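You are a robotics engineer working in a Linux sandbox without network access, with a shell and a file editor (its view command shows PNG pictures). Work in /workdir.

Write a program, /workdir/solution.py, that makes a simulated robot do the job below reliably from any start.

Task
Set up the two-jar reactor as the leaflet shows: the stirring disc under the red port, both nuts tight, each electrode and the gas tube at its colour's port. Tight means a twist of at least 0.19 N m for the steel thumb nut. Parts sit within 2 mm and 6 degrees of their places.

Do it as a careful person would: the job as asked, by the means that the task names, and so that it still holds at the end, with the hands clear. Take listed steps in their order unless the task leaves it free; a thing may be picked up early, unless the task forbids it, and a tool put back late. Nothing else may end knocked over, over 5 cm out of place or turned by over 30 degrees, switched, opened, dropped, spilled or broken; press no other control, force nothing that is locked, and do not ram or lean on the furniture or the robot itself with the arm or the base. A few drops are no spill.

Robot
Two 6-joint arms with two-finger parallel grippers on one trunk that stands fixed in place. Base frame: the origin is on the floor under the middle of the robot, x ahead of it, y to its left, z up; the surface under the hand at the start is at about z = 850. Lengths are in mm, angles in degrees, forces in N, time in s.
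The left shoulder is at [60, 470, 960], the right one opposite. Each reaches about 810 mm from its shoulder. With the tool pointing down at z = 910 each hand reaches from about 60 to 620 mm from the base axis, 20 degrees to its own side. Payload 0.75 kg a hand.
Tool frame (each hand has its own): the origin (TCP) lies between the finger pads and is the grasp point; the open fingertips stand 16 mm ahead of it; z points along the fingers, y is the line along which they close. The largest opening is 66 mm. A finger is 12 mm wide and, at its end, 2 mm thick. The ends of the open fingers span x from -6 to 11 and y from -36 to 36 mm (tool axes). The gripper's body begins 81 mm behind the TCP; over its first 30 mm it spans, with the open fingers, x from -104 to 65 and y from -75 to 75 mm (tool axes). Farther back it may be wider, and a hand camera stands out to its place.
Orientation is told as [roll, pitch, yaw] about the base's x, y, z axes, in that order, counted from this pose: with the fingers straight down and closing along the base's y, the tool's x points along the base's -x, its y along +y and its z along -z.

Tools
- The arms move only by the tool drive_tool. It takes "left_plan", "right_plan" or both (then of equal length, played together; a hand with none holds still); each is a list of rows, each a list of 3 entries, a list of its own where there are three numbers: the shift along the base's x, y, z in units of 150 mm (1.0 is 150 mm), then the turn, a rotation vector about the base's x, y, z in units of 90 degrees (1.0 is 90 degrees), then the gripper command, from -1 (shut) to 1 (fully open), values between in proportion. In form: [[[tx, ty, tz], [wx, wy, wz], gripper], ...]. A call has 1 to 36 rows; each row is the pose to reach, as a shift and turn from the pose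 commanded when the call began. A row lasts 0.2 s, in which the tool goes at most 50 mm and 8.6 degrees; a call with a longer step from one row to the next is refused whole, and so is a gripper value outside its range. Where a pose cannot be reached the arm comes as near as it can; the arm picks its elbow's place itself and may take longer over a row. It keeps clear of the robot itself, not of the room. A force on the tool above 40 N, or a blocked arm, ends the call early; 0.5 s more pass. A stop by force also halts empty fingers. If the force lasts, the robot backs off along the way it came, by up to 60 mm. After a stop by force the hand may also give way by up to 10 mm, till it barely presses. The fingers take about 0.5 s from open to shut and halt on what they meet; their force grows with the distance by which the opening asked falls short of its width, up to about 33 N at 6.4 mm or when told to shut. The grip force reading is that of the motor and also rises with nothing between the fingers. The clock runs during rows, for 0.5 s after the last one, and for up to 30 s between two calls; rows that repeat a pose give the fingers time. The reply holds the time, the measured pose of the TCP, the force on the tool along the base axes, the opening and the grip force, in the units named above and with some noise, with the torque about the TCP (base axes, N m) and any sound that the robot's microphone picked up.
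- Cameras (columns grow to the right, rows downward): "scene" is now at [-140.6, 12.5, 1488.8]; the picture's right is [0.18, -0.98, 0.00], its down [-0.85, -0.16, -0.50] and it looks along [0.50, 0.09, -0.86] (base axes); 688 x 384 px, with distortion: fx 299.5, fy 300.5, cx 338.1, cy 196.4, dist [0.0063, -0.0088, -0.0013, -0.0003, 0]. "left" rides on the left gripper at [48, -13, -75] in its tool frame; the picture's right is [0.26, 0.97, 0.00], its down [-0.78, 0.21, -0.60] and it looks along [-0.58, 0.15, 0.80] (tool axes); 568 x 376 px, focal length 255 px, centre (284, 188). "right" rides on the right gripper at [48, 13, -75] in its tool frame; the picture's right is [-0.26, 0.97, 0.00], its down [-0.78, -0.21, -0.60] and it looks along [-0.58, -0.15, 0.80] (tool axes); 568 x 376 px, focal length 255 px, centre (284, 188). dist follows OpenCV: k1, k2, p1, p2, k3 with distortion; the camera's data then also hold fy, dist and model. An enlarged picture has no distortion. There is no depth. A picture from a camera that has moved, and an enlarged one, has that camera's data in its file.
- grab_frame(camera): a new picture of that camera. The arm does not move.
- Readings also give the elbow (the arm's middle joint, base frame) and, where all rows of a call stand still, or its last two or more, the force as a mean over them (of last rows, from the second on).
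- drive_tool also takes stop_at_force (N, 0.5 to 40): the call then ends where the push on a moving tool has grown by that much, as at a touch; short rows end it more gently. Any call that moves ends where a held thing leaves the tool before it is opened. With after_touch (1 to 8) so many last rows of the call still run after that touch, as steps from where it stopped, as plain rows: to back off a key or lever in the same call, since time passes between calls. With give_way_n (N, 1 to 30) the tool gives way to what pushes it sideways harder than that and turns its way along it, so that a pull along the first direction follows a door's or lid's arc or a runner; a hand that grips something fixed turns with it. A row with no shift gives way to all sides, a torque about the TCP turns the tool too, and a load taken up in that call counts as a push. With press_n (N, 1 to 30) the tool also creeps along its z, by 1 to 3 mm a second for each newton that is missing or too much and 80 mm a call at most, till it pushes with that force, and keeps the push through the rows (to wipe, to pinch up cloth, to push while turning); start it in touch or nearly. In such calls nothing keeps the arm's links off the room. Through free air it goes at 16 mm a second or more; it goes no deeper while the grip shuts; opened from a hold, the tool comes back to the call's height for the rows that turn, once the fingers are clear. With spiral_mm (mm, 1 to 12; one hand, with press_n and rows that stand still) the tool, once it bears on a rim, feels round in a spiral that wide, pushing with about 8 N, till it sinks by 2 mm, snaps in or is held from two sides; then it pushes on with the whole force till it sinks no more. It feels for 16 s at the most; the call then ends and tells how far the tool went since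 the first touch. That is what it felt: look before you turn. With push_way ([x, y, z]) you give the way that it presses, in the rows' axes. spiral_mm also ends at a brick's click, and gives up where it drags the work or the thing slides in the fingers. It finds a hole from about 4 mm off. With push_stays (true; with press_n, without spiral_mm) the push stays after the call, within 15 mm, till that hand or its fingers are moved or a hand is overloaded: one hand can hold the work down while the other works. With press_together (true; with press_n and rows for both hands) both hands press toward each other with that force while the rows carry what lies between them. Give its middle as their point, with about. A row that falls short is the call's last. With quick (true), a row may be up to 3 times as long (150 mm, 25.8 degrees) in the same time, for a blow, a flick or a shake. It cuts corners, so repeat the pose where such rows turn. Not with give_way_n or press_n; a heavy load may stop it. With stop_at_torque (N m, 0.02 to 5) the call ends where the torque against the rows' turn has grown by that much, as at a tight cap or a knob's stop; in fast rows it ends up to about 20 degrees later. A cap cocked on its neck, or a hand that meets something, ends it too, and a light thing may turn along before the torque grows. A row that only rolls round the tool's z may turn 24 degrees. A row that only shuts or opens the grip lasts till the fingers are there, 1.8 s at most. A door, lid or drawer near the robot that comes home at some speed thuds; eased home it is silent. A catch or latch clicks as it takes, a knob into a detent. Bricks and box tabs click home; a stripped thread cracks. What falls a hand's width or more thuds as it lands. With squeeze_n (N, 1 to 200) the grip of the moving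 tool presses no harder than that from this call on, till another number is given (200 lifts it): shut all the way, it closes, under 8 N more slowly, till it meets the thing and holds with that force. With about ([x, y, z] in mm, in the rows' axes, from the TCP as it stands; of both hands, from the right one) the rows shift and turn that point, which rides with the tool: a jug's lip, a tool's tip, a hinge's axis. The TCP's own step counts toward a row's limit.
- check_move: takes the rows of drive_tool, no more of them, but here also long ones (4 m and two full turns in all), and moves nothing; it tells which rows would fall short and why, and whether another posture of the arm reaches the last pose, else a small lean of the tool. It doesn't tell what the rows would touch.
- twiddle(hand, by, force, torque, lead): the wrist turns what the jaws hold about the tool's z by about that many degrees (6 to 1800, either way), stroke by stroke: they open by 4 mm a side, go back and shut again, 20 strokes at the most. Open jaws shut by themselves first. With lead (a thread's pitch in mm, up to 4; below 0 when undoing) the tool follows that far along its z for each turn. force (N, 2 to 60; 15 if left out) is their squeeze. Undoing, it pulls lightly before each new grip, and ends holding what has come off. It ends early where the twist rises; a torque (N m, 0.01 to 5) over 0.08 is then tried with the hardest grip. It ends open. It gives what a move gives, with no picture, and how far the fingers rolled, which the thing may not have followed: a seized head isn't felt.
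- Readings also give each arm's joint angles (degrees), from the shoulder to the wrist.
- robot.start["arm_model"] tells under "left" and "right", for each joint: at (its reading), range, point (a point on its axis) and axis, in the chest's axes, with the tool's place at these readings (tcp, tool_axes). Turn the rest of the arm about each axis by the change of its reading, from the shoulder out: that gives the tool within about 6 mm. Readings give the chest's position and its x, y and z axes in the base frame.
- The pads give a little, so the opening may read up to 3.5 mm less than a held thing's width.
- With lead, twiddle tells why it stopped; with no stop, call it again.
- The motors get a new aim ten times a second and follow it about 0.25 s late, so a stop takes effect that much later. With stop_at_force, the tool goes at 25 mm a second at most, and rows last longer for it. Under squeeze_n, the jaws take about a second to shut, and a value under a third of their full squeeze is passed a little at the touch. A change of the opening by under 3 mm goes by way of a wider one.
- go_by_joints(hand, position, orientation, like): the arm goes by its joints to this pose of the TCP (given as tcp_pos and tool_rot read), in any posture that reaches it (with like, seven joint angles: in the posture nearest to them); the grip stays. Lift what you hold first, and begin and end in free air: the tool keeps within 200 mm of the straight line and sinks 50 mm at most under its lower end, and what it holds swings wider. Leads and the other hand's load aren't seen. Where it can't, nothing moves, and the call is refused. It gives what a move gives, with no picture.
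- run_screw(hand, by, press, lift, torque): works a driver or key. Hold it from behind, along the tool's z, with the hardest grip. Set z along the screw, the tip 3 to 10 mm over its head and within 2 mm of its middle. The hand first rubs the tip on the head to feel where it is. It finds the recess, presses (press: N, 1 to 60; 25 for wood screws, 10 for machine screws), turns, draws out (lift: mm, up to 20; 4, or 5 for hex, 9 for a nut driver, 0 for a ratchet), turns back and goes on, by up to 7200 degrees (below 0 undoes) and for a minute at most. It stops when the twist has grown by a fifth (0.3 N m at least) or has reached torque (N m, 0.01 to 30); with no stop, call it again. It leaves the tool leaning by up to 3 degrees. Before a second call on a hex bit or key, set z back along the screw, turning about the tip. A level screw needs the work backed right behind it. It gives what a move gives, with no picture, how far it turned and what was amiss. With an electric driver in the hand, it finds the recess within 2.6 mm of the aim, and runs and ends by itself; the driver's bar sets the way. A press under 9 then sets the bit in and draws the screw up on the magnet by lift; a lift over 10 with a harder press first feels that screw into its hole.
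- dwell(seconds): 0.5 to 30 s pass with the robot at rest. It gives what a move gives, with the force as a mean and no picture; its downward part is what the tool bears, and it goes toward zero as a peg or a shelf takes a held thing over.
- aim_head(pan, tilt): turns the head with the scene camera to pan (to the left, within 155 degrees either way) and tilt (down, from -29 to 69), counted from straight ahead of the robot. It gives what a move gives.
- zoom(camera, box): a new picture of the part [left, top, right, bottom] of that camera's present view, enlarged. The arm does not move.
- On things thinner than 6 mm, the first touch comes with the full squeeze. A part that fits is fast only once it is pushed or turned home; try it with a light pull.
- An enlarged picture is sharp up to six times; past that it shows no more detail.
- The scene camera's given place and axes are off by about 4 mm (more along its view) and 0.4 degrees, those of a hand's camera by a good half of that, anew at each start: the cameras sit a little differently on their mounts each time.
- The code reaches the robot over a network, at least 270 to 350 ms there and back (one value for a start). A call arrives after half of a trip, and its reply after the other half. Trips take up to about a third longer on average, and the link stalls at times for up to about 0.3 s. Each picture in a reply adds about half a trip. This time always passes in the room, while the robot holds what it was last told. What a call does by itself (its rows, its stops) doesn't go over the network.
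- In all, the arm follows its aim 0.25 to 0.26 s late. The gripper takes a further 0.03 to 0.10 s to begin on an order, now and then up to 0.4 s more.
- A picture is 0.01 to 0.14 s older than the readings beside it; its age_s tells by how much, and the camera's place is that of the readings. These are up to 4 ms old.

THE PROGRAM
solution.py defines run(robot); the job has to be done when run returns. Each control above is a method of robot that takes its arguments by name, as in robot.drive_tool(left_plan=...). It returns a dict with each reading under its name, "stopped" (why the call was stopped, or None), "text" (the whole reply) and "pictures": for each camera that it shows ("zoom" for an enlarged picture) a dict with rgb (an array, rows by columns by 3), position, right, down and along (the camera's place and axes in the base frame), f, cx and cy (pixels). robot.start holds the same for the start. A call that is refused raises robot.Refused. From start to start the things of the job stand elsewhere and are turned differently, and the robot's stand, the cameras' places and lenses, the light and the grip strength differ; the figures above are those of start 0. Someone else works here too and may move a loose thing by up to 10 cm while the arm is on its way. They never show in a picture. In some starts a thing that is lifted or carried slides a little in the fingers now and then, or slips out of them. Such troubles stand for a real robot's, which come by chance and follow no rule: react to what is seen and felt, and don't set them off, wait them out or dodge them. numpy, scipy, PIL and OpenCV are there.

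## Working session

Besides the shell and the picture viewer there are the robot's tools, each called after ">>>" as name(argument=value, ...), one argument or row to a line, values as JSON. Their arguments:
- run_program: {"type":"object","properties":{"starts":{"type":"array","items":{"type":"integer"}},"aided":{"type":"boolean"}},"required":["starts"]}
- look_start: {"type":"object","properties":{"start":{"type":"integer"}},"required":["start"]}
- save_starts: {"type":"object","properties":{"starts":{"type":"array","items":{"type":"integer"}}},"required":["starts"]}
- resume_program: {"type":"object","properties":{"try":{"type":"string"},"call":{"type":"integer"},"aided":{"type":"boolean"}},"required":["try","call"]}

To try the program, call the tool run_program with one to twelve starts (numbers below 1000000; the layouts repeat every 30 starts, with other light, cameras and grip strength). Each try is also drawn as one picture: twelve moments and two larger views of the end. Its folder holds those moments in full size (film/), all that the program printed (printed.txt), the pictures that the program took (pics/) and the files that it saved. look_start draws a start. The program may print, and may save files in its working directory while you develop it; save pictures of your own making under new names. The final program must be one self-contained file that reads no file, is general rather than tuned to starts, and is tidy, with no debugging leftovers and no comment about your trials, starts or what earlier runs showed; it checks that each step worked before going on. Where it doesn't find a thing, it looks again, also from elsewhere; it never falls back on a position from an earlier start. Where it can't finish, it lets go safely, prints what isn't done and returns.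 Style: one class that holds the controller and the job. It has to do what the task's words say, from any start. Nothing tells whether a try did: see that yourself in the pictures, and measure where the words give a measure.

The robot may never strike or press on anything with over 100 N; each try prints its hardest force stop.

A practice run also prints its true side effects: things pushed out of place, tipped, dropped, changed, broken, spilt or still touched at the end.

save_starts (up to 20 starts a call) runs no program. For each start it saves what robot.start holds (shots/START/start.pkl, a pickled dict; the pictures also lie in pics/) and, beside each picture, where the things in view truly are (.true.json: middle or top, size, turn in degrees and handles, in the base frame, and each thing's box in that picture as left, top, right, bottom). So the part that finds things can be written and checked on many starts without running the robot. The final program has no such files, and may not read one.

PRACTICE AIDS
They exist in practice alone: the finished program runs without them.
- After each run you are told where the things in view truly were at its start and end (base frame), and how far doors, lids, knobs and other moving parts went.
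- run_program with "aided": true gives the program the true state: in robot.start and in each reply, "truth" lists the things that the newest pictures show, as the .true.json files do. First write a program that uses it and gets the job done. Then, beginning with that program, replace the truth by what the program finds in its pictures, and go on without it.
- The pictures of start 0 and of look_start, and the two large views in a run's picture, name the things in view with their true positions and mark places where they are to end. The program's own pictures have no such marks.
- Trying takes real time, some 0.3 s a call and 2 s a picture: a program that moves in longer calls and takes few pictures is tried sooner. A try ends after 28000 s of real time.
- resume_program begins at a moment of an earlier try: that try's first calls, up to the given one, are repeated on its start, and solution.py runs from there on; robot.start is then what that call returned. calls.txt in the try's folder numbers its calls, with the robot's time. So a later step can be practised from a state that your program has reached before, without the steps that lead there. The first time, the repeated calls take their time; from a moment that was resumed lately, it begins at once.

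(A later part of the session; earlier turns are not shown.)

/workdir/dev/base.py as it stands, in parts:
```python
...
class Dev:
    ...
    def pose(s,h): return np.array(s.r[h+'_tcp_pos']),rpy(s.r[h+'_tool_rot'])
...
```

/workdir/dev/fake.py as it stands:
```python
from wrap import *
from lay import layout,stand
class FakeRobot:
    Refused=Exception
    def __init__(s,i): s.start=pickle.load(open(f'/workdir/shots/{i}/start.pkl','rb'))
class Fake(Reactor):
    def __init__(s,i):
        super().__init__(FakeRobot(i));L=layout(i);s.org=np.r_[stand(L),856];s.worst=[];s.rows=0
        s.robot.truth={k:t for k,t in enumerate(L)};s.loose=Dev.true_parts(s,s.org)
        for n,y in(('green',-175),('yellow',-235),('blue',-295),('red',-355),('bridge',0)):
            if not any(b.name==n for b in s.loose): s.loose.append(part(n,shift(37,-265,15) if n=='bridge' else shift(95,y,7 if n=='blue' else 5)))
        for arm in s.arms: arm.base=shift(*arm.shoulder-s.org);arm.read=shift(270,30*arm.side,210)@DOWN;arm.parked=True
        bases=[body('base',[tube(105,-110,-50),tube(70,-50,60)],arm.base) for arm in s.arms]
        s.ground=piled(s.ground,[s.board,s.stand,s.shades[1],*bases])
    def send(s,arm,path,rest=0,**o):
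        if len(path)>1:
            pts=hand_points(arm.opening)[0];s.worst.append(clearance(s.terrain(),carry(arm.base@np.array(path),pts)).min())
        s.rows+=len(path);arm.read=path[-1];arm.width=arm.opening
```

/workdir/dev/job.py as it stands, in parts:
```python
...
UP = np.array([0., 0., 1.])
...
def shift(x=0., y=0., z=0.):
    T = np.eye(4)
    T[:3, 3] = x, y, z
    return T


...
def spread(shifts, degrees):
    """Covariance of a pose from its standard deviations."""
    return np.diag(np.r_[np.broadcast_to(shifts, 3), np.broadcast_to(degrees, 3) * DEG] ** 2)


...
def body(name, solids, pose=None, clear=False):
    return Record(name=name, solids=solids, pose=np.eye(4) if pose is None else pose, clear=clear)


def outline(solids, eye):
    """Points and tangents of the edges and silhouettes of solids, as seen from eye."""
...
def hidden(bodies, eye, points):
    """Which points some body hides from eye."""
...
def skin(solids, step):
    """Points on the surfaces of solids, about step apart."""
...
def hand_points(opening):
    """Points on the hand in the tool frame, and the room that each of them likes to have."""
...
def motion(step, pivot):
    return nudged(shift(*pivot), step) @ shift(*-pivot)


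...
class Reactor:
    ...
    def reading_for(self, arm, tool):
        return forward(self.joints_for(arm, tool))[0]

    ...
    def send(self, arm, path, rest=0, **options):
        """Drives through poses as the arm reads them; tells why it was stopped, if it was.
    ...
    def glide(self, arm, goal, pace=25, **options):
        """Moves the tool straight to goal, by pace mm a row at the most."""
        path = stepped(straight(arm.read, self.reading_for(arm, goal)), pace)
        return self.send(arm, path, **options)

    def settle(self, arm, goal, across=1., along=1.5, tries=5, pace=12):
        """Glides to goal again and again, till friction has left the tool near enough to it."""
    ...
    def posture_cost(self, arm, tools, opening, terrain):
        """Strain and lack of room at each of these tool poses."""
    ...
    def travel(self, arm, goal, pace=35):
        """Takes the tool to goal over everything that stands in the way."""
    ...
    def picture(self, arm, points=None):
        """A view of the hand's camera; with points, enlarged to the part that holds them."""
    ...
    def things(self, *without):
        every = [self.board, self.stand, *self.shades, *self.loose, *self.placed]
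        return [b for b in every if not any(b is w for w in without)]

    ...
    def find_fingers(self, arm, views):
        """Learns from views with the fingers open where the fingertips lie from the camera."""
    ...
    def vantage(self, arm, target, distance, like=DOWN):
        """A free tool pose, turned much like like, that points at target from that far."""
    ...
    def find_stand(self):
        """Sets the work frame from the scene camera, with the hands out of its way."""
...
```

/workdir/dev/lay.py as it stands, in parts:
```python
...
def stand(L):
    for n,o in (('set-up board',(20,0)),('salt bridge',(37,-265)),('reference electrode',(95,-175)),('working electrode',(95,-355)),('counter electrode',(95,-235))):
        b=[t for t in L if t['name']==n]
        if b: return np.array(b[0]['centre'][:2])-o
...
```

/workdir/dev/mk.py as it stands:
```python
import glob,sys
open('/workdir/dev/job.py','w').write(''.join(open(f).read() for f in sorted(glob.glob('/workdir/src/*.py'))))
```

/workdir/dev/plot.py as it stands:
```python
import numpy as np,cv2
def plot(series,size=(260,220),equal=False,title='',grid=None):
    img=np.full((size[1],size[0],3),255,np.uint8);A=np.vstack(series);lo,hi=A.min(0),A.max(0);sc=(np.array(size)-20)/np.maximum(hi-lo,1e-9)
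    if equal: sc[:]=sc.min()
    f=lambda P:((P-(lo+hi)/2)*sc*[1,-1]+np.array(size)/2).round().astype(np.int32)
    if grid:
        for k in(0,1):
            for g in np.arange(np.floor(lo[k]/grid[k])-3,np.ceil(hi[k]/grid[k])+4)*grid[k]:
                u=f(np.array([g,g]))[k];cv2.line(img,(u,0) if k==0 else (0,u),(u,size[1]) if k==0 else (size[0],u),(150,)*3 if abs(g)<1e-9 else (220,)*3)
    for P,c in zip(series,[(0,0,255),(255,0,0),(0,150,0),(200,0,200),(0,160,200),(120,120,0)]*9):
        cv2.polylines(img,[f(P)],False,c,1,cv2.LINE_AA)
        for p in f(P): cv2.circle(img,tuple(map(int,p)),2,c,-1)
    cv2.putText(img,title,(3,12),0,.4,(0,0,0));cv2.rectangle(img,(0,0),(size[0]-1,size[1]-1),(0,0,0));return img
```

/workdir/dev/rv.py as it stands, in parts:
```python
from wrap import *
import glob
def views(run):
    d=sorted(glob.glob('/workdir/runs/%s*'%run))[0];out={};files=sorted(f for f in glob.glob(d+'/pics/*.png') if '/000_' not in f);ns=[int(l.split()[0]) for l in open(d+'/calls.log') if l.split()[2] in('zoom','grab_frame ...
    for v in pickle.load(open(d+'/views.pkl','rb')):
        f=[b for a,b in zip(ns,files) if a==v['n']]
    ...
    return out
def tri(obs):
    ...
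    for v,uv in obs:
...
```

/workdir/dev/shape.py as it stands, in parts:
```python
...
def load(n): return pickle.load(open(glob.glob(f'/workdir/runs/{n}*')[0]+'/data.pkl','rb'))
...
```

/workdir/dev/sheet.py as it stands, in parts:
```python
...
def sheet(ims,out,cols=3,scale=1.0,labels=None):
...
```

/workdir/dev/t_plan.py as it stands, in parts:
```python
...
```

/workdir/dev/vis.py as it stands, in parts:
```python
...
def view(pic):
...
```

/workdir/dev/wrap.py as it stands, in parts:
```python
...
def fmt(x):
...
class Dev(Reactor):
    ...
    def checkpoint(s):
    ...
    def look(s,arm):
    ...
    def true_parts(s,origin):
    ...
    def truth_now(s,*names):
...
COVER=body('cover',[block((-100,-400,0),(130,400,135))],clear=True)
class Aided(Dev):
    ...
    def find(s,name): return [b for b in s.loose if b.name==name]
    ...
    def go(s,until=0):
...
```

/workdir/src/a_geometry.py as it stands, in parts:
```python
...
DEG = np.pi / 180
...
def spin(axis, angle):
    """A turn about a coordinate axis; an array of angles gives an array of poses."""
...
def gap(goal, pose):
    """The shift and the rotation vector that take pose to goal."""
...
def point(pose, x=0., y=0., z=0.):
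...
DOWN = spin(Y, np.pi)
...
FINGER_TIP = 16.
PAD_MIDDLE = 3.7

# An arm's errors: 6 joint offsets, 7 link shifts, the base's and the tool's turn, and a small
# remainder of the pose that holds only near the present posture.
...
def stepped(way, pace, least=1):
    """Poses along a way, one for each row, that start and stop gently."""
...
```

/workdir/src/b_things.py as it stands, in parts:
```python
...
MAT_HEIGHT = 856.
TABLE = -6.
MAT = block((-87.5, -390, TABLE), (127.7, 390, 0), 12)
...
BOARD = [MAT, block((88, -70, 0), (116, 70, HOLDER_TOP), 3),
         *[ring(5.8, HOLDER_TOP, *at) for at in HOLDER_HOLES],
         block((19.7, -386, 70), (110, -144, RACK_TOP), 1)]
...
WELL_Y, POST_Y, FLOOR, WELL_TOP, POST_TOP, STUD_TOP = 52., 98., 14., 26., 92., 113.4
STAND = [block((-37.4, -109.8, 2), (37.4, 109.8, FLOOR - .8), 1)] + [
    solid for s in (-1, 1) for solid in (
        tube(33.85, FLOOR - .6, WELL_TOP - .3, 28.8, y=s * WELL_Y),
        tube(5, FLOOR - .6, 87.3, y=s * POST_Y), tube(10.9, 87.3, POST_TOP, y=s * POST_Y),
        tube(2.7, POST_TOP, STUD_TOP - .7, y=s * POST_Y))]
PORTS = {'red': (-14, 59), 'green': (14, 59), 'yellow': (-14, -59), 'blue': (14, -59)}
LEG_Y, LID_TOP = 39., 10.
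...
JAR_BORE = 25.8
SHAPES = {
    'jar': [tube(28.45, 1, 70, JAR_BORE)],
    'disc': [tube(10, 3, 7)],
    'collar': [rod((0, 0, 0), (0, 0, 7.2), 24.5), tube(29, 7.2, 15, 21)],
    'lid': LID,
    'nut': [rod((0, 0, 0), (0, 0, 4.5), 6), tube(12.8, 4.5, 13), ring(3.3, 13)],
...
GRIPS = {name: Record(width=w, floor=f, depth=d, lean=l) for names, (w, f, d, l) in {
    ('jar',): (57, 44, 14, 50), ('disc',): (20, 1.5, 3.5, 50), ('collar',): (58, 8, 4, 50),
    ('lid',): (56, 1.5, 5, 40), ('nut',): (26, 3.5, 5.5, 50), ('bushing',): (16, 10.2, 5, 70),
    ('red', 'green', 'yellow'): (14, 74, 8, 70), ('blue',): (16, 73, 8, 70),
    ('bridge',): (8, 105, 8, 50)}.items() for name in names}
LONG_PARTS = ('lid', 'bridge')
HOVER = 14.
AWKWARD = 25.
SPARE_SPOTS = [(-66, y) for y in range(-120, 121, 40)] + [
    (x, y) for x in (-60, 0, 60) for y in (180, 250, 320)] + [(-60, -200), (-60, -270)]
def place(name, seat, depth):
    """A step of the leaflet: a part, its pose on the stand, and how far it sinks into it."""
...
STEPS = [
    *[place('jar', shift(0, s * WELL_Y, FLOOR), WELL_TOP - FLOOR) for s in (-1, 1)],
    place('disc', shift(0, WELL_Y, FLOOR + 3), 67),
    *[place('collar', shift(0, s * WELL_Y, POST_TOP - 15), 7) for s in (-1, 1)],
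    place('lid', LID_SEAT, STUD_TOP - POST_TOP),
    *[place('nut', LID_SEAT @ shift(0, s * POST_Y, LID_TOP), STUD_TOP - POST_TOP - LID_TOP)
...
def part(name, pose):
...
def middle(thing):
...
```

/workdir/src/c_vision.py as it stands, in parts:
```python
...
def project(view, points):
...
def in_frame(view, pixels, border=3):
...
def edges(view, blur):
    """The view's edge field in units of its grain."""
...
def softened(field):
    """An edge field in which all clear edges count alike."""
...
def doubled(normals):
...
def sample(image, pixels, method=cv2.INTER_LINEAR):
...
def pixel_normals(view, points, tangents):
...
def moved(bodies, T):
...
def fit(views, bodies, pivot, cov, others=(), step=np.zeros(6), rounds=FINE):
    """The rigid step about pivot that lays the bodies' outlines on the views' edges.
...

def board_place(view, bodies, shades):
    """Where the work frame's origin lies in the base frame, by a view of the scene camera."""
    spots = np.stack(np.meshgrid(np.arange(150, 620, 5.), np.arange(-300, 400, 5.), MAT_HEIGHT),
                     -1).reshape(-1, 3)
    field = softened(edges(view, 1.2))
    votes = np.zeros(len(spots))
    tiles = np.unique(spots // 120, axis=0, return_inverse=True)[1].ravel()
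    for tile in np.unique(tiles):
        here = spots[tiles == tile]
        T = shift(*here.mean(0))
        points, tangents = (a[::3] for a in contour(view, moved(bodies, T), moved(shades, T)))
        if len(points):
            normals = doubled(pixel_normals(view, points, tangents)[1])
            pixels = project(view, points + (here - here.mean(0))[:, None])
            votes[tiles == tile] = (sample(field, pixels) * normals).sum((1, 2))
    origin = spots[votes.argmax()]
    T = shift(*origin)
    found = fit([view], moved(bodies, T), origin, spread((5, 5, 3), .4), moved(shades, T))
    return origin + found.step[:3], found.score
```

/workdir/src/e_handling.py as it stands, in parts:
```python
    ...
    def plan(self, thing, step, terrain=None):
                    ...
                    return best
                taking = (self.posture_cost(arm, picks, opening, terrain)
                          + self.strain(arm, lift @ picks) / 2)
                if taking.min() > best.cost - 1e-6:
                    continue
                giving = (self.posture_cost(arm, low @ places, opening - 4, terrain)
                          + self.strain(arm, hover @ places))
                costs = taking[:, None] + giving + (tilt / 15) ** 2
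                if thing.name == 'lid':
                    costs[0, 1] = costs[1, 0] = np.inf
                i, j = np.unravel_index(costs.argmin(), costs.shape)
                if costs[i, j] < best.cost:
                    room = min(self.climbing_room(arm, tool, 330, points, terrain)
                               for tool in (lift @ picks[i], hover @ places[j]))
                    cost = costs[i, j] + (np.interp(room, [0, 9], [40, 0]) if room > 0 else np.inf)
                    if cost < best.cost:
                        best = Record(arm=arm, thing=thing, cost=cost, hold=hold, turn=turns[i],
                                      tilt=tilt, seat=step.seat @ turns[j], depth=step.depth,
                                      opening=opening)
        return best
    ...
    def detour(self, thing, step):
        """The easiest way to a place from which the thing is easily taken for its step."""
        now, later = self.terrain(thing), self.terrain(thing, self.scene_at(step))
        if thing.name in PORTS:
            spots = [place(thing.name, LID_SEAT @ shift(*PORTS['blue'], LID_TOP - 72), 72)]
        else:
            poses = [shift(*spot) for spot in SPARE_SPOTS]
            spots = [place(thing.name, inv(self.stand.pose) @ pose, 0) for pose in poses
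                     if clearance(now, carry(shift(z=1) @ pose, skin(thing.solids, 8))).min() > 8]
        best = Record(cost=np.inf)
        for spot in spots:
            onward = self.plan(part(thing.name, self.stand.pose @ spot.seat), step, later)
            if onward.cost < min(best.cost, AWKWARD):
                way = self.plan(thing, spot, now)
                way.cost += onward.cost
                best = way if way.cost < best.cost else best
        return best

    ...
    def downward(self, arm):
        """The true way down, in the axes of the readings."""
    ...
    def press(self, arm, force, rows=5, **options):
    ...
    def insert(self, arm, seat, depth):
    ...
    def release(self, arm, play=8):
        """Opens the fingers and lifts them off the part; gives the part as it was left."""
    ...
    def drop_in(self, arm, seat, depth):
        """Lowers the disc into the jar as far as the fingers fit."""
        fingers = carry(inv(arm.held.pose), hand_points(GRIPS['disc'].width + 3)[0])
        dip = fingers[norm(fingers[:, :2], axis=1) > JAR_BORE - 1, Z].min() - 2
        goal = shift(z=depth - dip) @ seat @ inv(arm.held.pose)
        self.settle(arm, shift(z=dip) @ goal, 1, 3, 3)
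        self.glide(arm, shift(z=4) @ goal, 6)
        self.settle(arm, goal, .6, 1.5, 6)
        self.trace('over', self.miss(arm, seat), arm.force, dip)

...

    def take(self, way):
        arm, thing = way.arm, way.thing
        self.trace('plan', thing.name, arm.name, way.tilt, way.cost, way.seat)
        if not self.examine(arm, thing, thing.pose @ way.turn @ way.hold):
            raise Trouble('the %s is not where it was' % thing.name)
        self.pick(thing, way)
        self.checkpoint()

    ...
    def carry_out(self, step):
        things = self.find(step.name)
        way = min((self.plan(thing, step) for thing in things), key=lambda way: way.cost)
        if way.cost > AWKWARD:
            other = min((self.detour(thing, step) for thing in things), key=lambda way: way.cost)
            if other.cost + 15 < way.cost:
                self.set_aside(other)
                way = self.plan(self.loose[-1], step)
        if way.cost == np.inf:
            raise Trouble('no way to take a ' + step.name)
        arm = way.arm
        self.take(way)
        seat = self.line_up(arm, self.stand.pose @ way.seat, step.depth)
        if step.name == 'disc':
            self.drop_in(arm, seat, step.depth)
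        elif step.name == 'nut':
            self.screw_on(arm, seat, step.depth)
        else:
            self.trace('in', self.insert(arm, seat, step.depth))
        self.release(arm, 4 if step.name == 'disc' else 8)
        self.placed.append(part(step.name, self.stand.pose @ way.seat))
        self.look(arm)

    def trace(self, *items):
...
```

```bash
cd /workdir; ls runs | tail -2; grep  "RESULT\|trouble\|grip\|soft\|held" runs/014*/log.txt | cut -c1-190
```

```text
013_start8
014_start0
117 221s grip [-0.4 -0.5 -0.9 0.1 0.2 0.1] 18.10
120 225s held sc 0.60 n 40 [-0.1 -0.0 0.0 -0.0 -0.5 -0.0]
124 229s RESULT 1.50 open4 [-0.5 0.6 5.0] 0
132 239s grip [-0.0 0.8 -2.1 0.2 0.2 0.5] 17.80
135 242s held sc 0.55 n 33 [0.2 -0.0 -0.0 0.0 -0.4 -0.0]
139 247s RESULT 4.50 open4 [-0.6 -1.8 5.0] 0
148 258s grip [-0.8 0.2 0.2 -0.1 0.2 0.2] 18.10
151 261s held sc 0.57 n 37 [-0.6 0.0 -0.4 0.0 0.3 0.0]
155 266s RESULT 6.50 open4 [-0.6 0.5 5.0] 0
163 277s grip [-1.2 0.4 -1.5 0.3 0.4 0.1] 18.30
166 280s held sc 0.66 n 40 [-0.4 0.1 -0.1 -0.0 0.5 0.0]
169 283s RESULT 1.50 wide [0.2 -0.2 5.0] 0
177 294s grip [-0.0 0.7 -1.2 0.1 -0.4 0.2] 18.30
180 297s held sc 0.68 n 34 [-0.0 0.1 -0.0 0.1 0.4 0.0]
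184 301s RESULT 4.50 wide [0.3 0.9 5.0] 0
193 314s grip [-0.7 -1.7 0.1 -0.3 0.1 -0.6] 18.10
196 317s held sc 0.60 n 35 [-0.7 0.1 -0.2 -0.1 -0.8 0.0]
201 324s soft 19.10 4.40 None
202 324s held sc 0.61 n 45 [-0.0 0.1 0.1 0.0 -0.7 0.0]
205 327s RESULT 1.50 soft [-0.2 -0.6 5.0] 0
214 338s grip [0.3 0.5 -0.1 0.2 -0.0 0.5] 18.40
217 342s held sc 0.57 n 34 [-0.1 0.1 0.0 0.0 0.1 -0.0]
220 346s soft 19.20 3.40 None
221 346s held sc 0.62 n 45 [0.0 0.1 0.2 0.1 -0.5 -0.0]
224 349s RESULT 4.50 soft [-1.1 -0.9 5.0] 0
234 362s grip [0.4 -0.5 -0.1 -0.3 -0.0 -0.2] 18.10
237 365s held sc 0.58 n 35 [0.5 0.1 -0.0 0.1 -0.3 -0.0]
240 370s soft 19.10 4.70 None
241 370s held sc 0.64 n 39 [-0.1 0.2 0.3 0.1 0.3 -0.0]
244 373s RESULT 6.50 soft [0.2 1.4 5.0] 0
254 386s grip [0.2 0.7 0.2 -0.1 0.2 0.2] 18.20
257 389s held sc 0.61 n 33 [-0.5 0.0 -0.2 -0.0 0.7 -0.0]
261 397s RESULT 3 slow [-0.7 -0.2 5.0] 0
269 407s grip [-1.1 0.8 -0.9 0.3 0.2 0.2] 18.10
272 411s held sc 0.60 n 33 [0.4 0.1 0.3 0.0 0.0 0.0]
277 419s RESULT 5 slow [-0.8 1.0 5.0] 0
```

```bash
cd /workdir && python3 - <<'E'
p='src/e_handling.py';s=open(p).read()
s=s.replace("""hand_points(GRIPS['disc'].width + 3)[0])
        dip = fingers[norm(fingers[:, :2], axis=1) > JAR_BORE - 1, Z].min() - 2""","""hand_points(GRIPS['disc'].width + 1.5)[0])
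        dip = fingers[norm(fingers[:, :2], axis=1) > JAR_BORE - 1, Z].min() - 1""")
s=s.replace("self.release(arm, 4 if step.name == 'disc' else 8)","self.release(arm, 1.5 if step.name == 'disc' else 8)")
open(p,'w').write(s)
p='src/b_things.py';s=open(p).read()
s=s.replace("('disc',): (20, 1.5, 3.5, 50)","('disc',): (20, 5.5, 2.5, 50)").replace("shift(0, WELL_Y, FLOOR + 3), 67)","shift(0, WELL_Y, FLOOR + 4), 66)")
open(p,'w').write(s)
E
python3 dev/mk.py; cat > solution.py <<'E'
import sys
sys.path.insert(0,'/workdir/dev')
from wrap import *
def run(robot):
    s=Aided(robot,'/workdir/runs/013_start0/ck109.pkl');s.todo=STEPS[2:];s.go(len(STEPS)-3)
    print(open('log.txt').read()[-700:])
E
```

```text
(no output)
```

>>> resume_program(
  try="013_start0",
  call=109,
  aided=true,
)

```text
start 0: the program ran to its end; ended at 239 s after 19 calls; force stops 0; side effects: none; picture: runs/015_start0/film.png
truly, at the start (base frame, mm): cell jar middle [257.0, 287.0, 891.0], turned -3.0 degrees; sealing collar middle [342.0, 473.0, 857.0], turned 102.0 degrees; cell jar middle [341.0, 171.0, 891.0], turned 94.0 degrees; sealing collar middle [386.0, 379.0, 863.0], turned -17.0 degrees; stirring disc middle [323.0, 330.0, 861.0], turned 68.0 degrees; cell lid middle [243.0, -255.0, 861.0], turned -90.0 degrees; bushing middle [329.0, 226.0, 865.0], turned 105.0 degrees; bushing middle [214.0, 59.0, 865.0], turned 155.0 degrees; working electrode middle [380.0, -345.0, 912.0], turned -90.0 degrees; reference electrode middle [380.0, -165.0, 912.0], turned -90.0 degrees; counter electrode middle [380.0, -225.0, 912.0], turned -90.0 degrees; gas tube middle [380.0, -285.0, 915.0], turned -90.0 degrees; salt bridge middle [322.0, -255.0, 930.0],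 turned -90.0 degrees; steel thumb nut middle [368.0, 107.0, 862.0], turned 74.0 degrees; steel thumb nut middle [387.0, -117.0, 862.0], turned -25.0 degrees; set-up board middle [305.0, 10.0, 891.0], turned -90.0 degrees
truly, at the end (base frame, mm): cell jar middle [285.0, -42.0, 905.0], turned -68.0 degrees; sealing collar middle [342.0, 473.0, 857.0], turned 102.0 degrees; cell jar middle [285.0, 62.0, 905.0], turned 156.0 degrees; sealing collar middle [386.0, 379.0, 863.0], turned -17.0 degrees; stirring disc middle [286.0, 63.0, 879.0], turned 70.0 degrees; cell lid middle [243.0, -255.0, 861.0], turned -90.0 degrees; bushing middle [329.0, 226.0, 865.0], turned 105.0 degrees; bushing middle [214.0, 59.0, 865.0], turned 155.0 degrees; bushing middle [435.0, -191.0, 859.0], turned 172.0 degrees; working electrode middle [380.0, -345.0, 912.0], turned -90.0 degrees; reference electrode middle [380.0, -165.0, 912.0], turned -90.0 degrees; counter electrode middle [380.0, -225.0, 912.0], turned -90.0 degrees; gas tube middle [380.0, -285.0, 915.0], turned -90.0 degrees; salt bridge middle [322.0, -255.0, 930.0], turned -90.0 degrees; steel thumb nut middle [368.0, 107.0, 862.0], turned 74.0 degrees; steel thumb nut middle [218.0, -31.0, 862.0], turned 65.0 degrees
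128 calls 5 pics cpu 4
109 0s plan disc left 0 0.00 [0.0 52.0 18.0 0.0 0.0 0.0]
111 213s look l sc 0.97 n 30 [-0.0 0.0 -0.0 0.0 0.0 0.0]
112 213s examine sc 0.91 n 61 [0.4 0.4 -0.3 -0.0 0.0 0.0]
118 222s grip [-0.4 1.2 -1.0 0.3 -0.0 0.0] 18.40
119 224s checkpoint
121 229s look l sc 0.70 n 583 [-0.2 0.2 0.0 0.0 0.0 0.0]
122 229s held sc 0.50 n 33 [0.0 0.0 -0.1 0.0 -0.1 -0.0]
122 229s host sc 0.60 n 210 [0.2 0.2 0.1 0.0 -0.1 0.0]
125 235s over [-0.1 0.3 41.7 0.1 -0.1 0.5] [-1.6 2.8 0.1] 24.49
128 238s look l sc 0.68 n 538 [-0.0 -0.1 0.1 -0.0 -0.0 -0.0]
128 238s truth [('disc', '[1.0 53.0 23.0]', 0)]
128 238s checkpoint
```

```bash
cd /workdir && python3 - <<'E'
p='src/e_handling.py';s=open(p).read()
a=s.index("    def take(self")
s=s[:a]+'''    def pull_out(self, lid):
        """Slides the lid away from the rack, with the open fingertips pressed on its top."""
        spot = point(lid.pose, z=LID_TOP) - [8, 0, 0]
        askew = np.arctan(lid.pose[Y, X] / lid.pose[X, X])
        pull = np.array([LID_CLEAR_X - lid.pose[X, 3], 0, 0, 0, 0, -askew])
        yaws, tilts = np.meshgrid(np.arange(-30, 31, 10) * DEG, np.arange(0, 41, 5) * DEG)
        tools = (shift(*spot) @ spin(Z, askew + yaws.ravel()) @ spin(Y, -tilts.ravel()) @ DOWN
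                 @ shift(-FINGER_EDGE, 0, -FINGER_TIP))
        terrain = self.terrain(without=lid)
        costs = [self.posture_cost(arm, tools, 36, terrain) + (abs(yaws) + tilts).ravel() * 5
                 + self.posture_cost(arm, motion(pull, spot) @ tools, 36, terrain)
                 for arm in self.arms]
        k, i = np.unravel_index(np.argmin(costs), np.shape(costs))
        arm, tool = self.arms[k], tools[i]
        self.trace('pull', arm.name, tool, costs[k][i])
        arm.opening = 36
        self.travel(arm, shift(z=12) @ tool)
        self.settle(arm, shift(z=3) @ tool, 2, 2, 2)
        self.press(arm, 7)
        self.trace('pressed', gap(self.tool(arm), tool), arm.force)
        tool = self.tool(arm)
        path = stepped(lambda t: self.reading_for(arm, motion(t * pull, spot) @ tool), 4)
        self.send(arm, path, 1, press_n=7, push_way=self.downward(arm))
        done = self.tool(arm) @ inv(tool)
        self.trace('pulled', gap(self.tool(arm), tool), arm.force, self.reply['stopped'])
        self.glide(arm, shift(z=20) @ self.tool(arm), 8)
        lid.pose = motion(pull, spot) @ lid.pose

'''+s[a:]
s=s.replace("""        things = self.find(step.name)
""","""        things = self.find(step.name)
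        if step.name == 'lid' and things[0].pose[X, 3] > LID_CLEAR_X + 5:
            self.pull_out(things[0])
            self.look(self.arms[1]);self.truth_now('lid')
""")
s=s.replace("""        if thing.name in PORTS:
            spots =""","""        if thing.name == 'lid':
            spots = [place('lid', inv(self.stand.pose) @ shift(LID_CLEAR_X, thing.pose[Y, 3]), 0)]
        elif thing.name in PORTS:
            spots =""")
open(p,'w').write(s)
p='src/b_things.py';s=open(p).read()
s=s.replace("HOVER = 14.\n","HOVER = 14.\nLID_CLEAR_X = -64.\n")
open(p,'w').write(s)
p='src/a_geometry.py';s=open(p).read()
s=s.replace("PAD_MIDDLE = 3.7\n","PAD_MIDDLE = 3.7\nFINGER_EDGE = 8.6\n")
open(p,'w').write(s)
E
python3 dev/mk.py; cat > solution.py <<'E'
import sys
sys.path.insert(0,'/workdir/dev')
from wrap import *
def run(robot):
    s=Aided(robot,'/workdir/runs/013_start0/ck181.pkl');s.todo=STEPS[5:];s.go()
E
```

```text
(no output)
```

>>> resume_program(
  try="013_start0",
  call=181,
  aided=true,
)

```text
start 0: the program ran to its end; ended at 369 s after 19 calls; force stops 0; side effects: none; picture: runs/016_start0/film.png
truly, at the start (base frame, mm): cell jar middle [257.0, 287.0, 891.0], turned -3.0 degrees; sealing collar middle [342.0, 473.0, 857.0], turned 102.0 degrees; cell jar middle [341.0, 171.0, 891.0], turned 94.0 degrees; sealing collar middle [386.0, 379.0, 863.0], turned -17.0 degrees; stirring disc middle [323.0, 330.0, 861.0], turned 68.0 degrees; cell lid middle [243.0, -255.0, 861.0], turned -90.0 degrees; bushing middle [329.0, 226.0, 865.0], turned 105.0 degrees; bushing middle [214.0, 59.0, 865.0], turned 155.0 degrees; working electrode middle [380.0, -345.0, 912.0], turned -90.0 degrees; reference electrode middle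 [380.0, -165.0, 912.0], turned -90.0 degrees; counter electrode middle [380.0, -225.0, 912.0], turned -90.0 degrees; gas tube middle [380.0, -285.0, 915.0], turned -90.0 degrees; salt bridge middle [322.0, -255.0, 930.0], turned -90.0 degrees; steel thumb nut middle [368.0, 107.0, 862.0], turned 74.0 degrees; steel thumb nut middle [387.0, -117.0, 862.0], turned -25.0 degrees; set-up board middle [305.0, 10.0, 891.0], turned -90.0 degrees
truly, at the end (base frame, mm): cell jar middle [286.0, -42.0, 905.0], turned -68.0 degrees; sealing collar middle [286.0, -42.0, 940.0], turned -48.0 degrees; cell jar middle [285.0, 62.0, 905.0], turned 155.0 degrees; sealing collar middle [284.0, 62.0, 940.0], turned 28.0 degrees; stirring disc middle [286.0, 63.0, 879.0], turned 70.0 degrees; cell lid middle [241.0, -255.0, 861.0], turned -91.0 degrees; bushing middle [329.0, 226.0, 865.0], turned 105.0 degrees; bushing middle [214.0, 59.0, 865.0], turned 155.0 degrees; reference electrode middle [380.0, -165.0, 912.0], turned -90.0 degrees; counter electrode middle [380.0, -225.0, 912.0], turned -90.0 degrees; salt bridge middle [322.0, -255.0, 930.0], turned -90.0 degrees; steel thumb nut middle [368.0, 107.0, 862.0], turned 74.0 degrees; steel thumb nut middle [218.0, -31.0, 862.0], turned 65.0 degrees; set-up board middle [305.0, 10.0, 891.0], turned -90.0 degrees; jar stand middle [285.0, 11.0, 913.0], turned -90.0 degrees; red lead middle [545.0, -412.0, 852.0]
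stopped: the lid is not where it was
200 calls 6 pics cpu 6
```

```bash
cd /workdir; cat runs/016*/log.txt | cut -c1-190
```

```text
181 0s pull right [-47.4 -265.0 28.0 180.0 20.0 180.0] 1.75
185 337s pressed [-0.9 0.3 0.1 0.0 -0.1 0.7] [-2.1 -0.8 8.4]
186 340s pulled [-17.0 -0.7 0.2 0.3 -0.9 0.1] [5.4 2.8 7.1] None
188 341s look r sc 0.32 n 50 [-0.3 -0.1 -0.9 -0.0 0.0 0.0]
188 341s truth [('lid', '[-43.0 -265.0 5.0]', 0)]
188 341s plan lid right 10 0.45 [0.0 0.0 92.0 0.0 0.0 0.0]
190 347s look r sc 0.60 n 1075 [0.3 -0.1 -0.3 0.0 -0.0 -0.1]
191 347s examine sc 0.21 n 308 [-3.3 0.5 -0.0 -0.0 -0.0 0.1]
191 347s trouble the lid is not where it was
191 347s pull right [-48.4 -265.0 28.0 180.0 20.0 180.0] 1.75
194 357s pressed [0.3 -0.7 0.9 -0.2 -0.5 0.1] [-0.3 0.0 6.8]
195 360s pulled [-14.8 -0.3 0.0 0.4 -0.7 0.2] [5.8 0.1 7.9] None
197 362s look r sc 0.61 n 62 [-0.2 -0.2 -0.5 -0.0 0.0 0.0]
197 362s truth [('lid', '[-44.0 -265.0 5.0]', 0)]
197 362s plan lid right 10 0.46 [0.0 0.0 92.0 0.0 0.0 0.0]
199 368s look r sc 0.58 n 1075 [0.1 0.0 -0.1 -0.0 0.0 -0.1]
200 368s examine sc 0.20 n 298 [-2.8 0.2 0.0 0.0 -0.0 0.1]
```

```bash
cd /workdir
cd dev; rm -f ../pics/m.png; python3 - <<'E'
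from rv import *;from sheet import sheet
V=views('013_start8');ks=[k for k in V if not isinstance(k,tuple) and 23<k<=38]
sheet([V[k].rgb for k in ks if k not in(24,)],'/workdir/pics/m.png',3,1,[k for k in ks if k!=24])
E
```

```text
(no output)
```

View /workdir/pics/m.png

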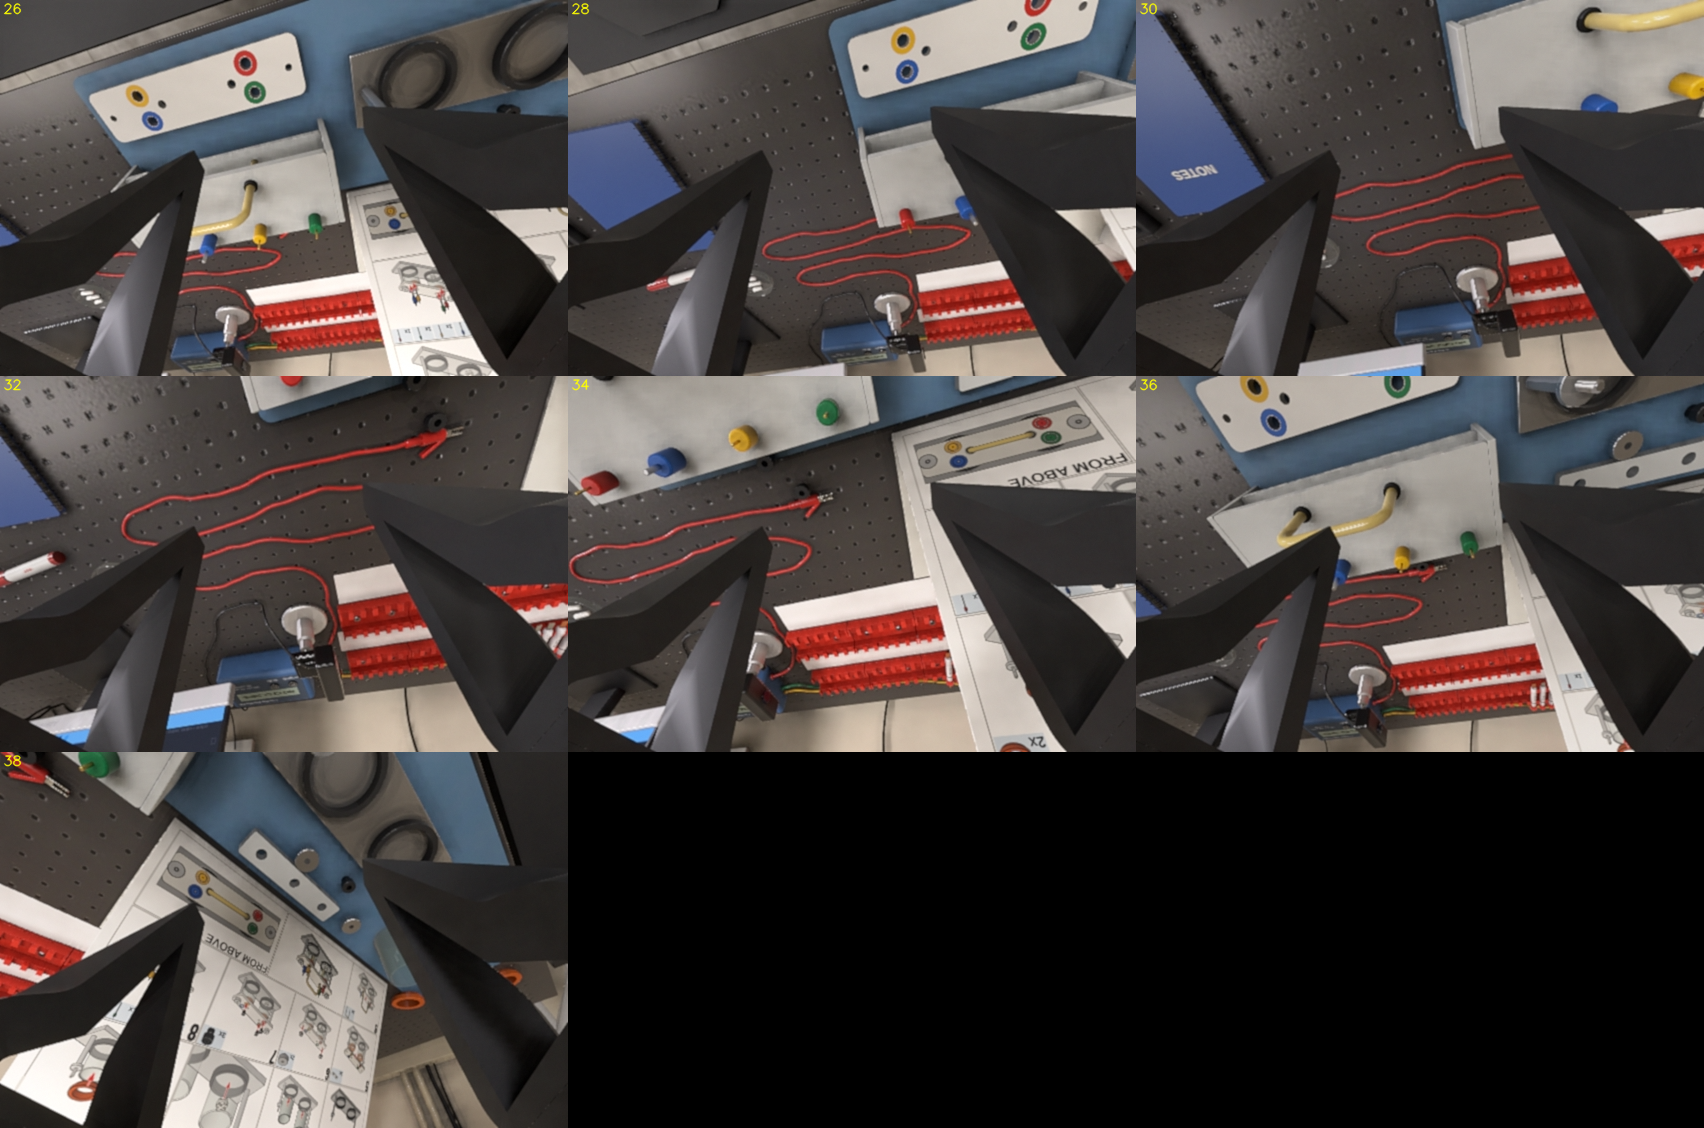

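```bash
cd /workdir && python3 - <<'E'
p='src/c_vision.py';s=open(p).read()
a=s.index("def board_place(")
s=s[:a]+'''def votes(view, bodies, spots, tile, shades=(), most=60):
    """The share of the bodies' outline that lies on edges when they are shifted to each spot."""
    field = softened(edges(view, 1.))
    shares = np.zeros(len(spots))
    tiles = spots[:, :2] // tile @ [1, 1000]
    for here in (tiles == k for k in np.unique(tiles)):
        centre = spots[here].mean(0)
        eye = view.pose[:3, 3] - centre
        points, tangents = (np.vstack(a) for a in zip(*(outline(b.solids, eye) for b in bodies)))
        shown = np.flatnonzero(~hidden([*bodies, *shades], eye, points))
        shown = shown[np.linspace(0, len(shown) - 1, min(most, len(shown))).astype(int)]
        normals = doubled(pixel_normals(view, points[shown] + centre, tangents[shown])[1])
        pixels = project(view, points[shown] + spots[here, None])
        shares[here] = (sample(field, pixels) * normals).sum(2).mean(1)
    return shares


def board_place(view, bodies, shades):
    """Where the work frame's origin lies in the base frame, by a view of the scene camera."""
    spots = np.stack(np.meshgrid(np.arange(150, 620, 5.), np.arange(-300, 400, 5.), MAT_HEIGHT),
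                     -1).reshape(-1, 3)
    origin = spots[votes(view, bodies, spots, 120, shades, 500).argmax()]
    T = shift(*origin)
    found = fit([view], moved(bodies, T), origin, spread((5, 5, 3), .4), moved(shades, T))
    return origin + found.step[:3], found.score


# ---------------------------------------------------------------- finding the loose parts

def ground_grid(step):
    """Points on the mat and on the table around it."""
    x, y = np.meshgrid(np.arange(-150, 300, step), np.arange(-560, 620, step))
    spots = np.c_[x.ravel(), y.ravel(), np.zeros(x.size)]
    spots[:, Z] = np.where(past_mat(spots)[0] < 0, 0, TABLE)
    return spots


def past_mat(spots):
    """How far spots lie outside the mat, and the way out across its nearest edge."""
    over = spots @ MAT.normals[[0, 1, 3, 4]].T - MAT.bounds[[0, 1, 3, 4]]
    return over.max(-1), MAT.normals[[0, 1, 3, 4]][over.argmax(-1)]


def in_sight(view, spots, things, height=10.):
    """Which spots the view shows from near enough and steeply enough."""
    eye, tops = view.pose[:3, 3], spots + height * UP
    rays = eye - tops
    shown = in_frame(view, project(view, tops), 8) & (rays[:, Z] > .55 * norm(rays, axis=1))
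    shown[shown] = ~hidden([*things, *view.covers], eye, tops[shown])
    return shown


def colour_mask(rgb, colour):
    hue, saturation, value = cv2.split(cv2.cvtColor(rgb, cv2.COLOR_RGB2HSV))
    low, high, least = HUES[colour]
    return ((hue.astype(int) - low) % 180 <= (high - low) % 180) & (saturation > least) & (value > 40)


def on_plane(view, pixels, height):
    rays = np.c_[(pixels - view.centre) / view.focal, np.ones(len(pixels))] @ view.pose[:3, :3].T
    return view.pose[:3, 3] + rays * (height - view.pose[Z, 3]) / np.minimum(rays[:, Z:], -1e-6)


def blobs(view, colour, height, least, most):
    """The middles of patches of a colour, of an area between least and most, at a height."""
    stats, middles = cv2.connectedComponentsWithStats(
        colour_mask(view.rgb, colour).astype(np.uint8))[2:]
    spots = on_plane(view, middles[1:], height)
    areas = stats[1:, cv2.CC_STAT_AREA] * (norm(spots - view.pose[:3, 3], axis=1) / view.focal) ** 2
    return spots[(areas > least) & (areas < most)]


def hints(view, name, things):
    """Places where the view may show a part that stands on the ground, the likeliest first."""
    spots = ground_grid(2.)
    top = skin(SHAPES[name], 8)[:, Z].max()
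    spots = spots[in_sight(view, spots, [], top)]
    shares = votes(view, [part(name, np.eye(4))], spots, 60)
    found = []
    order = np.argsort(-shares)[:(shares > LOOKS[name].hint).sum()]
    order = order[in_sight(view, spots[order], things, top)]
    while len(order):
        found.append((shares[order[0]], spots[order[0]]))
        order = order[norm(spots[order] - spots[order[0]], axis=1) > .7 * GRIPS[name].width]
    return found
'''
open(p,'w').write(s)
p='src/b_things.py';s=open(p).read()
s=s.replace("HOVER = 14.\n","""LOOKS = {n: Record(hint=.15) for n in ('jar', 'collar', 'disc', 'nut', 'bushing')}
HUES = {'collar': (6, 17, 130), 'red': (172, 5, 110), 'green': (55, 88, 90),
        'yellow': (17, 32, 120), 'blue': (107, 122, 110)}
HOVER = 14.
""")
open(p,'w').write(s)
E
python3 dev/mk.py; cd dev; cat t_scene.py; cat > t_hint.py <<'E'
from rv import *
import sys
for run in sys.argv[1:]:
    V=views(run);d=pickle.load(open(glob.glob('/workdir/runs/%s/ck38.pkl'%run)[0],'rb'));L=d['loose']
    known=[body('board',BOARD),body('stand',STAND),*d['shades']]+[b for b in L if b.name not in LOOKS]
    R={n:([[] for b in L],[]) for n in LOOKS};t=time.process_time()
    for k,v in V.items():
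        if isinstance(k,tuple) or k>38: continue
        for n in LOOKS:
            for sc,sp in hints(v,n,known):
                m=[i for i,b in enumerate(L) if b.name==n and norm(b.pose[:2,3]-sp[:2])<8]
                if m: R[n][0][m[0]].append(int(sc*100))
                else:
                    o=[b.name[:3] for b in L if norm(b.pose[:2,3]-sp[:2])<20];R[n][1].append((int(sc*100),k,int(sp[0]),int(sp[1]),*o))
    for n in LOOKS: print(run,n,[(fmt(b.pose[:2,3]),sorted(r)[::-1]) for b,r in zip(L,R[n][0]) if b.name==n],'\n    false',len(R[n][1]),sorted(R[n][1])[::-1][:7])
    print(time.process_time()-t)
E
python3 t_hint.py 013_start0 013_start8 010_start1
```

```text
from job import *
import pickle,time
from lay import layout,stand
np.set_printoptions(precision=1,suppress=True,linewidth=200)
sh=[body('rack', RACK_SHADE), body('leaflet', LEAFLET, LEAFLET_POSE)]
for i in range(20):
    p=pickle.load(open(f'/workdir/shots/{i}/start.pkl','rb'))['pictures']['scene']
    K=np.array([[p['f'],0,p['cx']],[0,p.get('fy',p['f']),p['cy']],[0,0,1]]);K2=K.copy();K2[1,1]=p['f']
    p=dict(p,rgb=cv2.undistort(p['rgb'],K,np.array(p.get('dist',np.zeros(5))),None,K2));t=time.time()
    o,s=board_place(view_of(p,told_pose(p)),[body('b',BOARD),body('s',STAND)],sh)
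    print(i,o-[*stand(layout(i)),856],round(s,2),p.get('model'),p['position'],p['rgb'].shape,round(p['f']),round(time.time()-t,1))
import itertools
m=0
for d in np.linspace(0,400,200):
    P=[np.eye(4)]+stepped(straight(np.eye(4),shift(d)),40);m=max(m,np.diff([p[0,3] for p in P]).max())
print(m)
013_start0 jar [('[-28.0 277.0]', [48, 48, 42, 39]), ('[56.0 161.0]', [44, 43])] 
    false 219 [(60, 13, 54, 460, 'col'), (53, 7, 2, 56), (44, 24, 0, -50), (44, 11, 66, 464, 'col'), (42, 11, 106, 368, 'col'), (39, 11, 54, 366), (38, 17, 100, 322)]
013_start0 collar [('[57.0 463.0]', [96, 94, 84]), ('[101.0 369.0]', [94, 90, 89, 63])] 
    false 242 [(60, 9, 8, -52), (60, 9, 6, 46), (59, 21, -4, -50), (55, 7, 4, 50), (54, 7, 8, -48), (50, 24, 6, -50), (47, 28, 270, -532)]
013_start0 disc [('[38.0 320.0]', [93, 92, 89, 84])] 
    false 1175 [(78, 19, 46, 218, 'bus'), (74, 9, 46, 218, 'bus'), (63, 19, 54, 466, 'col'), (63, 13, 102, 376, 'col'), (63, 11, 100, 374, 'col'), (62, 26, 108, -122, 'nut'), (60, 17, 98, 372, 'col')]
013_start0 nut [('[83.0 97.0]', [81, 74, 70, 58, 52]), ('[102.0 -127.0]', [81, 81, 71, 68, 47])] 
    false 806 [(69, 28, -56, -324), (67, 13, 100, 374, 'col'), (66, 26, -28, -206), (66, 26, -56, -206), (64, 28, -28, -324), (63, 11, 98, 374, 'col'), (63, 9, 46, 218, 'bus')]
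013_start0 bushing [('[44.0 216.0]', [89, 83, 76]), ('[-71.0 49.0]', [60]), ('[150.0 -201.0]', [48, 47, 43])] 
    false 1068 [(78, 28, -56, -326), (77, 26, -58, -206), (76, 28, -30, -326), (75, 26, -30, -206), (72, 36, -26, -204), (63, 36, -30, -322), (59, 36, -54, -322)]
62.805299291
013_start8 jar [('[-28.0 180.0]', [46, 45]), ('[70.0 180.0]', [41, 39])] 
    false 221 [(59, 15, 130, 360, 'col'), (55, 7, -8, 52), (46, 11, -24, 440, 'col'), (44, 26, 102, -112), (41, 17, 134, 364, 'col'), (40, 11, 80, 364), (40, 7, -2, -40)]
013_start8 collar [('[-19.0 447.0]', [96, 87, 86]), ('[132.0 359.0]', [93, 85, 84, 58])] 
    false 233 [(62, 9, 6, -52), (62, 9, -4, 50), (62, 7, 6, -48), (59, 21, -6, -52), (59, 7, 6, 50), (49, 24, 8, -48), (47, 28, 272, -534)]
013_start8 disc [('[38.0 360.0]', [92, 92, 90, 78, 52])] 
    false 1155 [(83, 7, 64, 48, 'bus'), (68, 17, 138, 358, 'col'), (63, 38, 68, 50, 'bus'), (63, 19, -20, 448, 'col'), (60, 9, 96, 104, 'nut'), (57, 21, 62, 48, 'bus'), (57, 13, 138, 366, 'col')]
013_start8 nut [('[95.0 105.0]', [80, 77, 63, 55]), ('[74.0 -10.0]', [75, 71, 69, 66, 57, 57])] 
    false 757 [(70, 28, -56, -328), (66, 26, -56, -206), (64, 28, -26, -326), (64, 26, -28, -206), (61, 13, 40, 364, 'dis'), (60, 26, -58, -322), (60, 11, 36, 364, 'dis')]
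013_start8 bushing [('[61.0 47.0]', [77, 73, 72, 60]), ('[165.0 -234.0]', [61, 50, 40]), ('[126.0 -256.0]', [36])] 
    false 1060 [(78, 28, -58, -328), (77, 26, -58, -206), (76, 28, -30, -330), (74, 26, -30, -206), (61, 36, -30, -322), (60, 28, -28, -212), (55, 11, 34, 360, 'dis')]
58.123909467000004
010_start1 jar [('[-57.0 238.0]', [39, 33, 20]), ('[56.0 169.0]', [47, 42])] 
    false 188 [(63, 11, -60, 380, 'col'), (42, 11, 94, 368, 'col'), (40, 11, 48, 366), (39, 13, 80, 376, 'col'), (39, 9, -60, 328), (38, 26, 102, -110, 'nut'), (36, 7, 8, -58)]
010_start1 collar [('[-56.0 379.0]', [97, 86, 74]), ('[89.0 371.0]', [96, 94, 88, 53, 45])] 
    false 219 [(65, 21, -4, -52), (60, 9, 6, 48), (58, 7, 6, -56), (54, 7, 8, 50), (53, 9, 6, -50), (49, 24, 10, -48), (46, 38, 4, 54)]
010_start1 disc [('[11.0 289.0]', [91, 91, 89, 74])] 
    false 1013 [(69, 7, -56, 134, 'bus'), (67, 9, -54, 132, 'bus'), (63, 13, 88, 378, 'col'), (61, 34, -78, -66, 'bus'), (60, 17, 88, 372, 'col'), (59, 11, -52, 380, 'col'), (58, 7, 102, 102, 'nut')]
010_start1 nut [('[95.0 105.0]', [77, 75, 62, 47, 34]), ('[90.0 -115.0]', [80, 66, 64, 20])] 
    false 714 [(72, 13, 88, 376, 'col'), (66, 28, -56, -324), (66, 11, 86, 374, 'col'), (63, 26, -28, -206), (61, 28, -28, -324), (61, 26, -58, -322), (60, 26, -30, -322)]
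010_start1 bushing [('[-57.0 131.0]', [85, 62, 56]), ('[-86.0 -66.0]', [69, 56, 36]), ('[102.0 0.0]', [66, 66, 61, 54, 49, 45, 35])] 
    false 914 [(79, 28, -56, -326), (75, 28, -32, -324), (73, 26, -30, -206), (72, 26, -60, -206), (70, 36, -28, -204), (62, 28, -28, -210), (58, 36, -58, -322)]
54.21108724199999
```

```bash
cd /workdir && cat >> src/b_things.py <<'E'
E
python3 - <<'E'
p='/workdir/src/b_things.py';s=open(p).read()
s=s.replace("HOVER = 14.\n","""SURVEY = {'left': [(0, 50), (-55, 130), (-55, 380), (55, 420), (170, 400), (55, 210), (65, 40)],
          'right': [(0, -50), (-55, -200), (-55, -420), (70, -450), (180, -370), (180, -200),
                    (65, -100)]}
HOVER = 14.
""")
open(p,'w').write(s)
E
python3 dev/mk.py; cat > solution.py <<'E'
import sys
sys.path.insert(0,'/workdir/dev')
from wrap import *
def run(robot):
    s=Aided(robot);s.find_stand()
    for arm in s.arms:
        views=[]
        for x,y in SURVEY[arm.name]:
            s.loose=[COVER]
            s.travel(arm,s.vantage(arm,np.array([x,y,0.]),200));s.loose=[];views.append(s.look(arm))
            if len(views) in(3,7): s.trace('fingers',s.find_fingers(arm,views[-3:]))
    T=[t for t in s.robot.truth.values() if t['name']=='jar stand'][0];s.org=np.r_[T['centre'][:2],856]
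    s.loose=s.true_parts(s.org);s.truths=list(s.robot.truth.values());s.checkpoint()
    for b in sorted([b for b in s.loose if b.name in(*LOOKS,'lid')],key=lambda b:b.pose[1,3]):
        c=middle(b);arm=min(s.arms,key=lambda a:norm(a.base[:2,3]-c[:2]))
        tool=s.vantage(arm,c,120)
        if tool is None: s.trace('no vantage',b.name,c);continue
        s.travel(arm,tool)
        r=max(GRIPS[b.name].width*.5+14,120*(b.name=='lid'))
        s.trace('close_'+b.name,s.picture(arm,c+np.array([[r,r,0],[-r,r,0],[r,-r,0],[-r,-r,0],[0,0,r]])),[b],b.pose)
    print(len([b for b in s.loose if b.name in LOOKS]),'parts')
E
```

```text
(no output)
```

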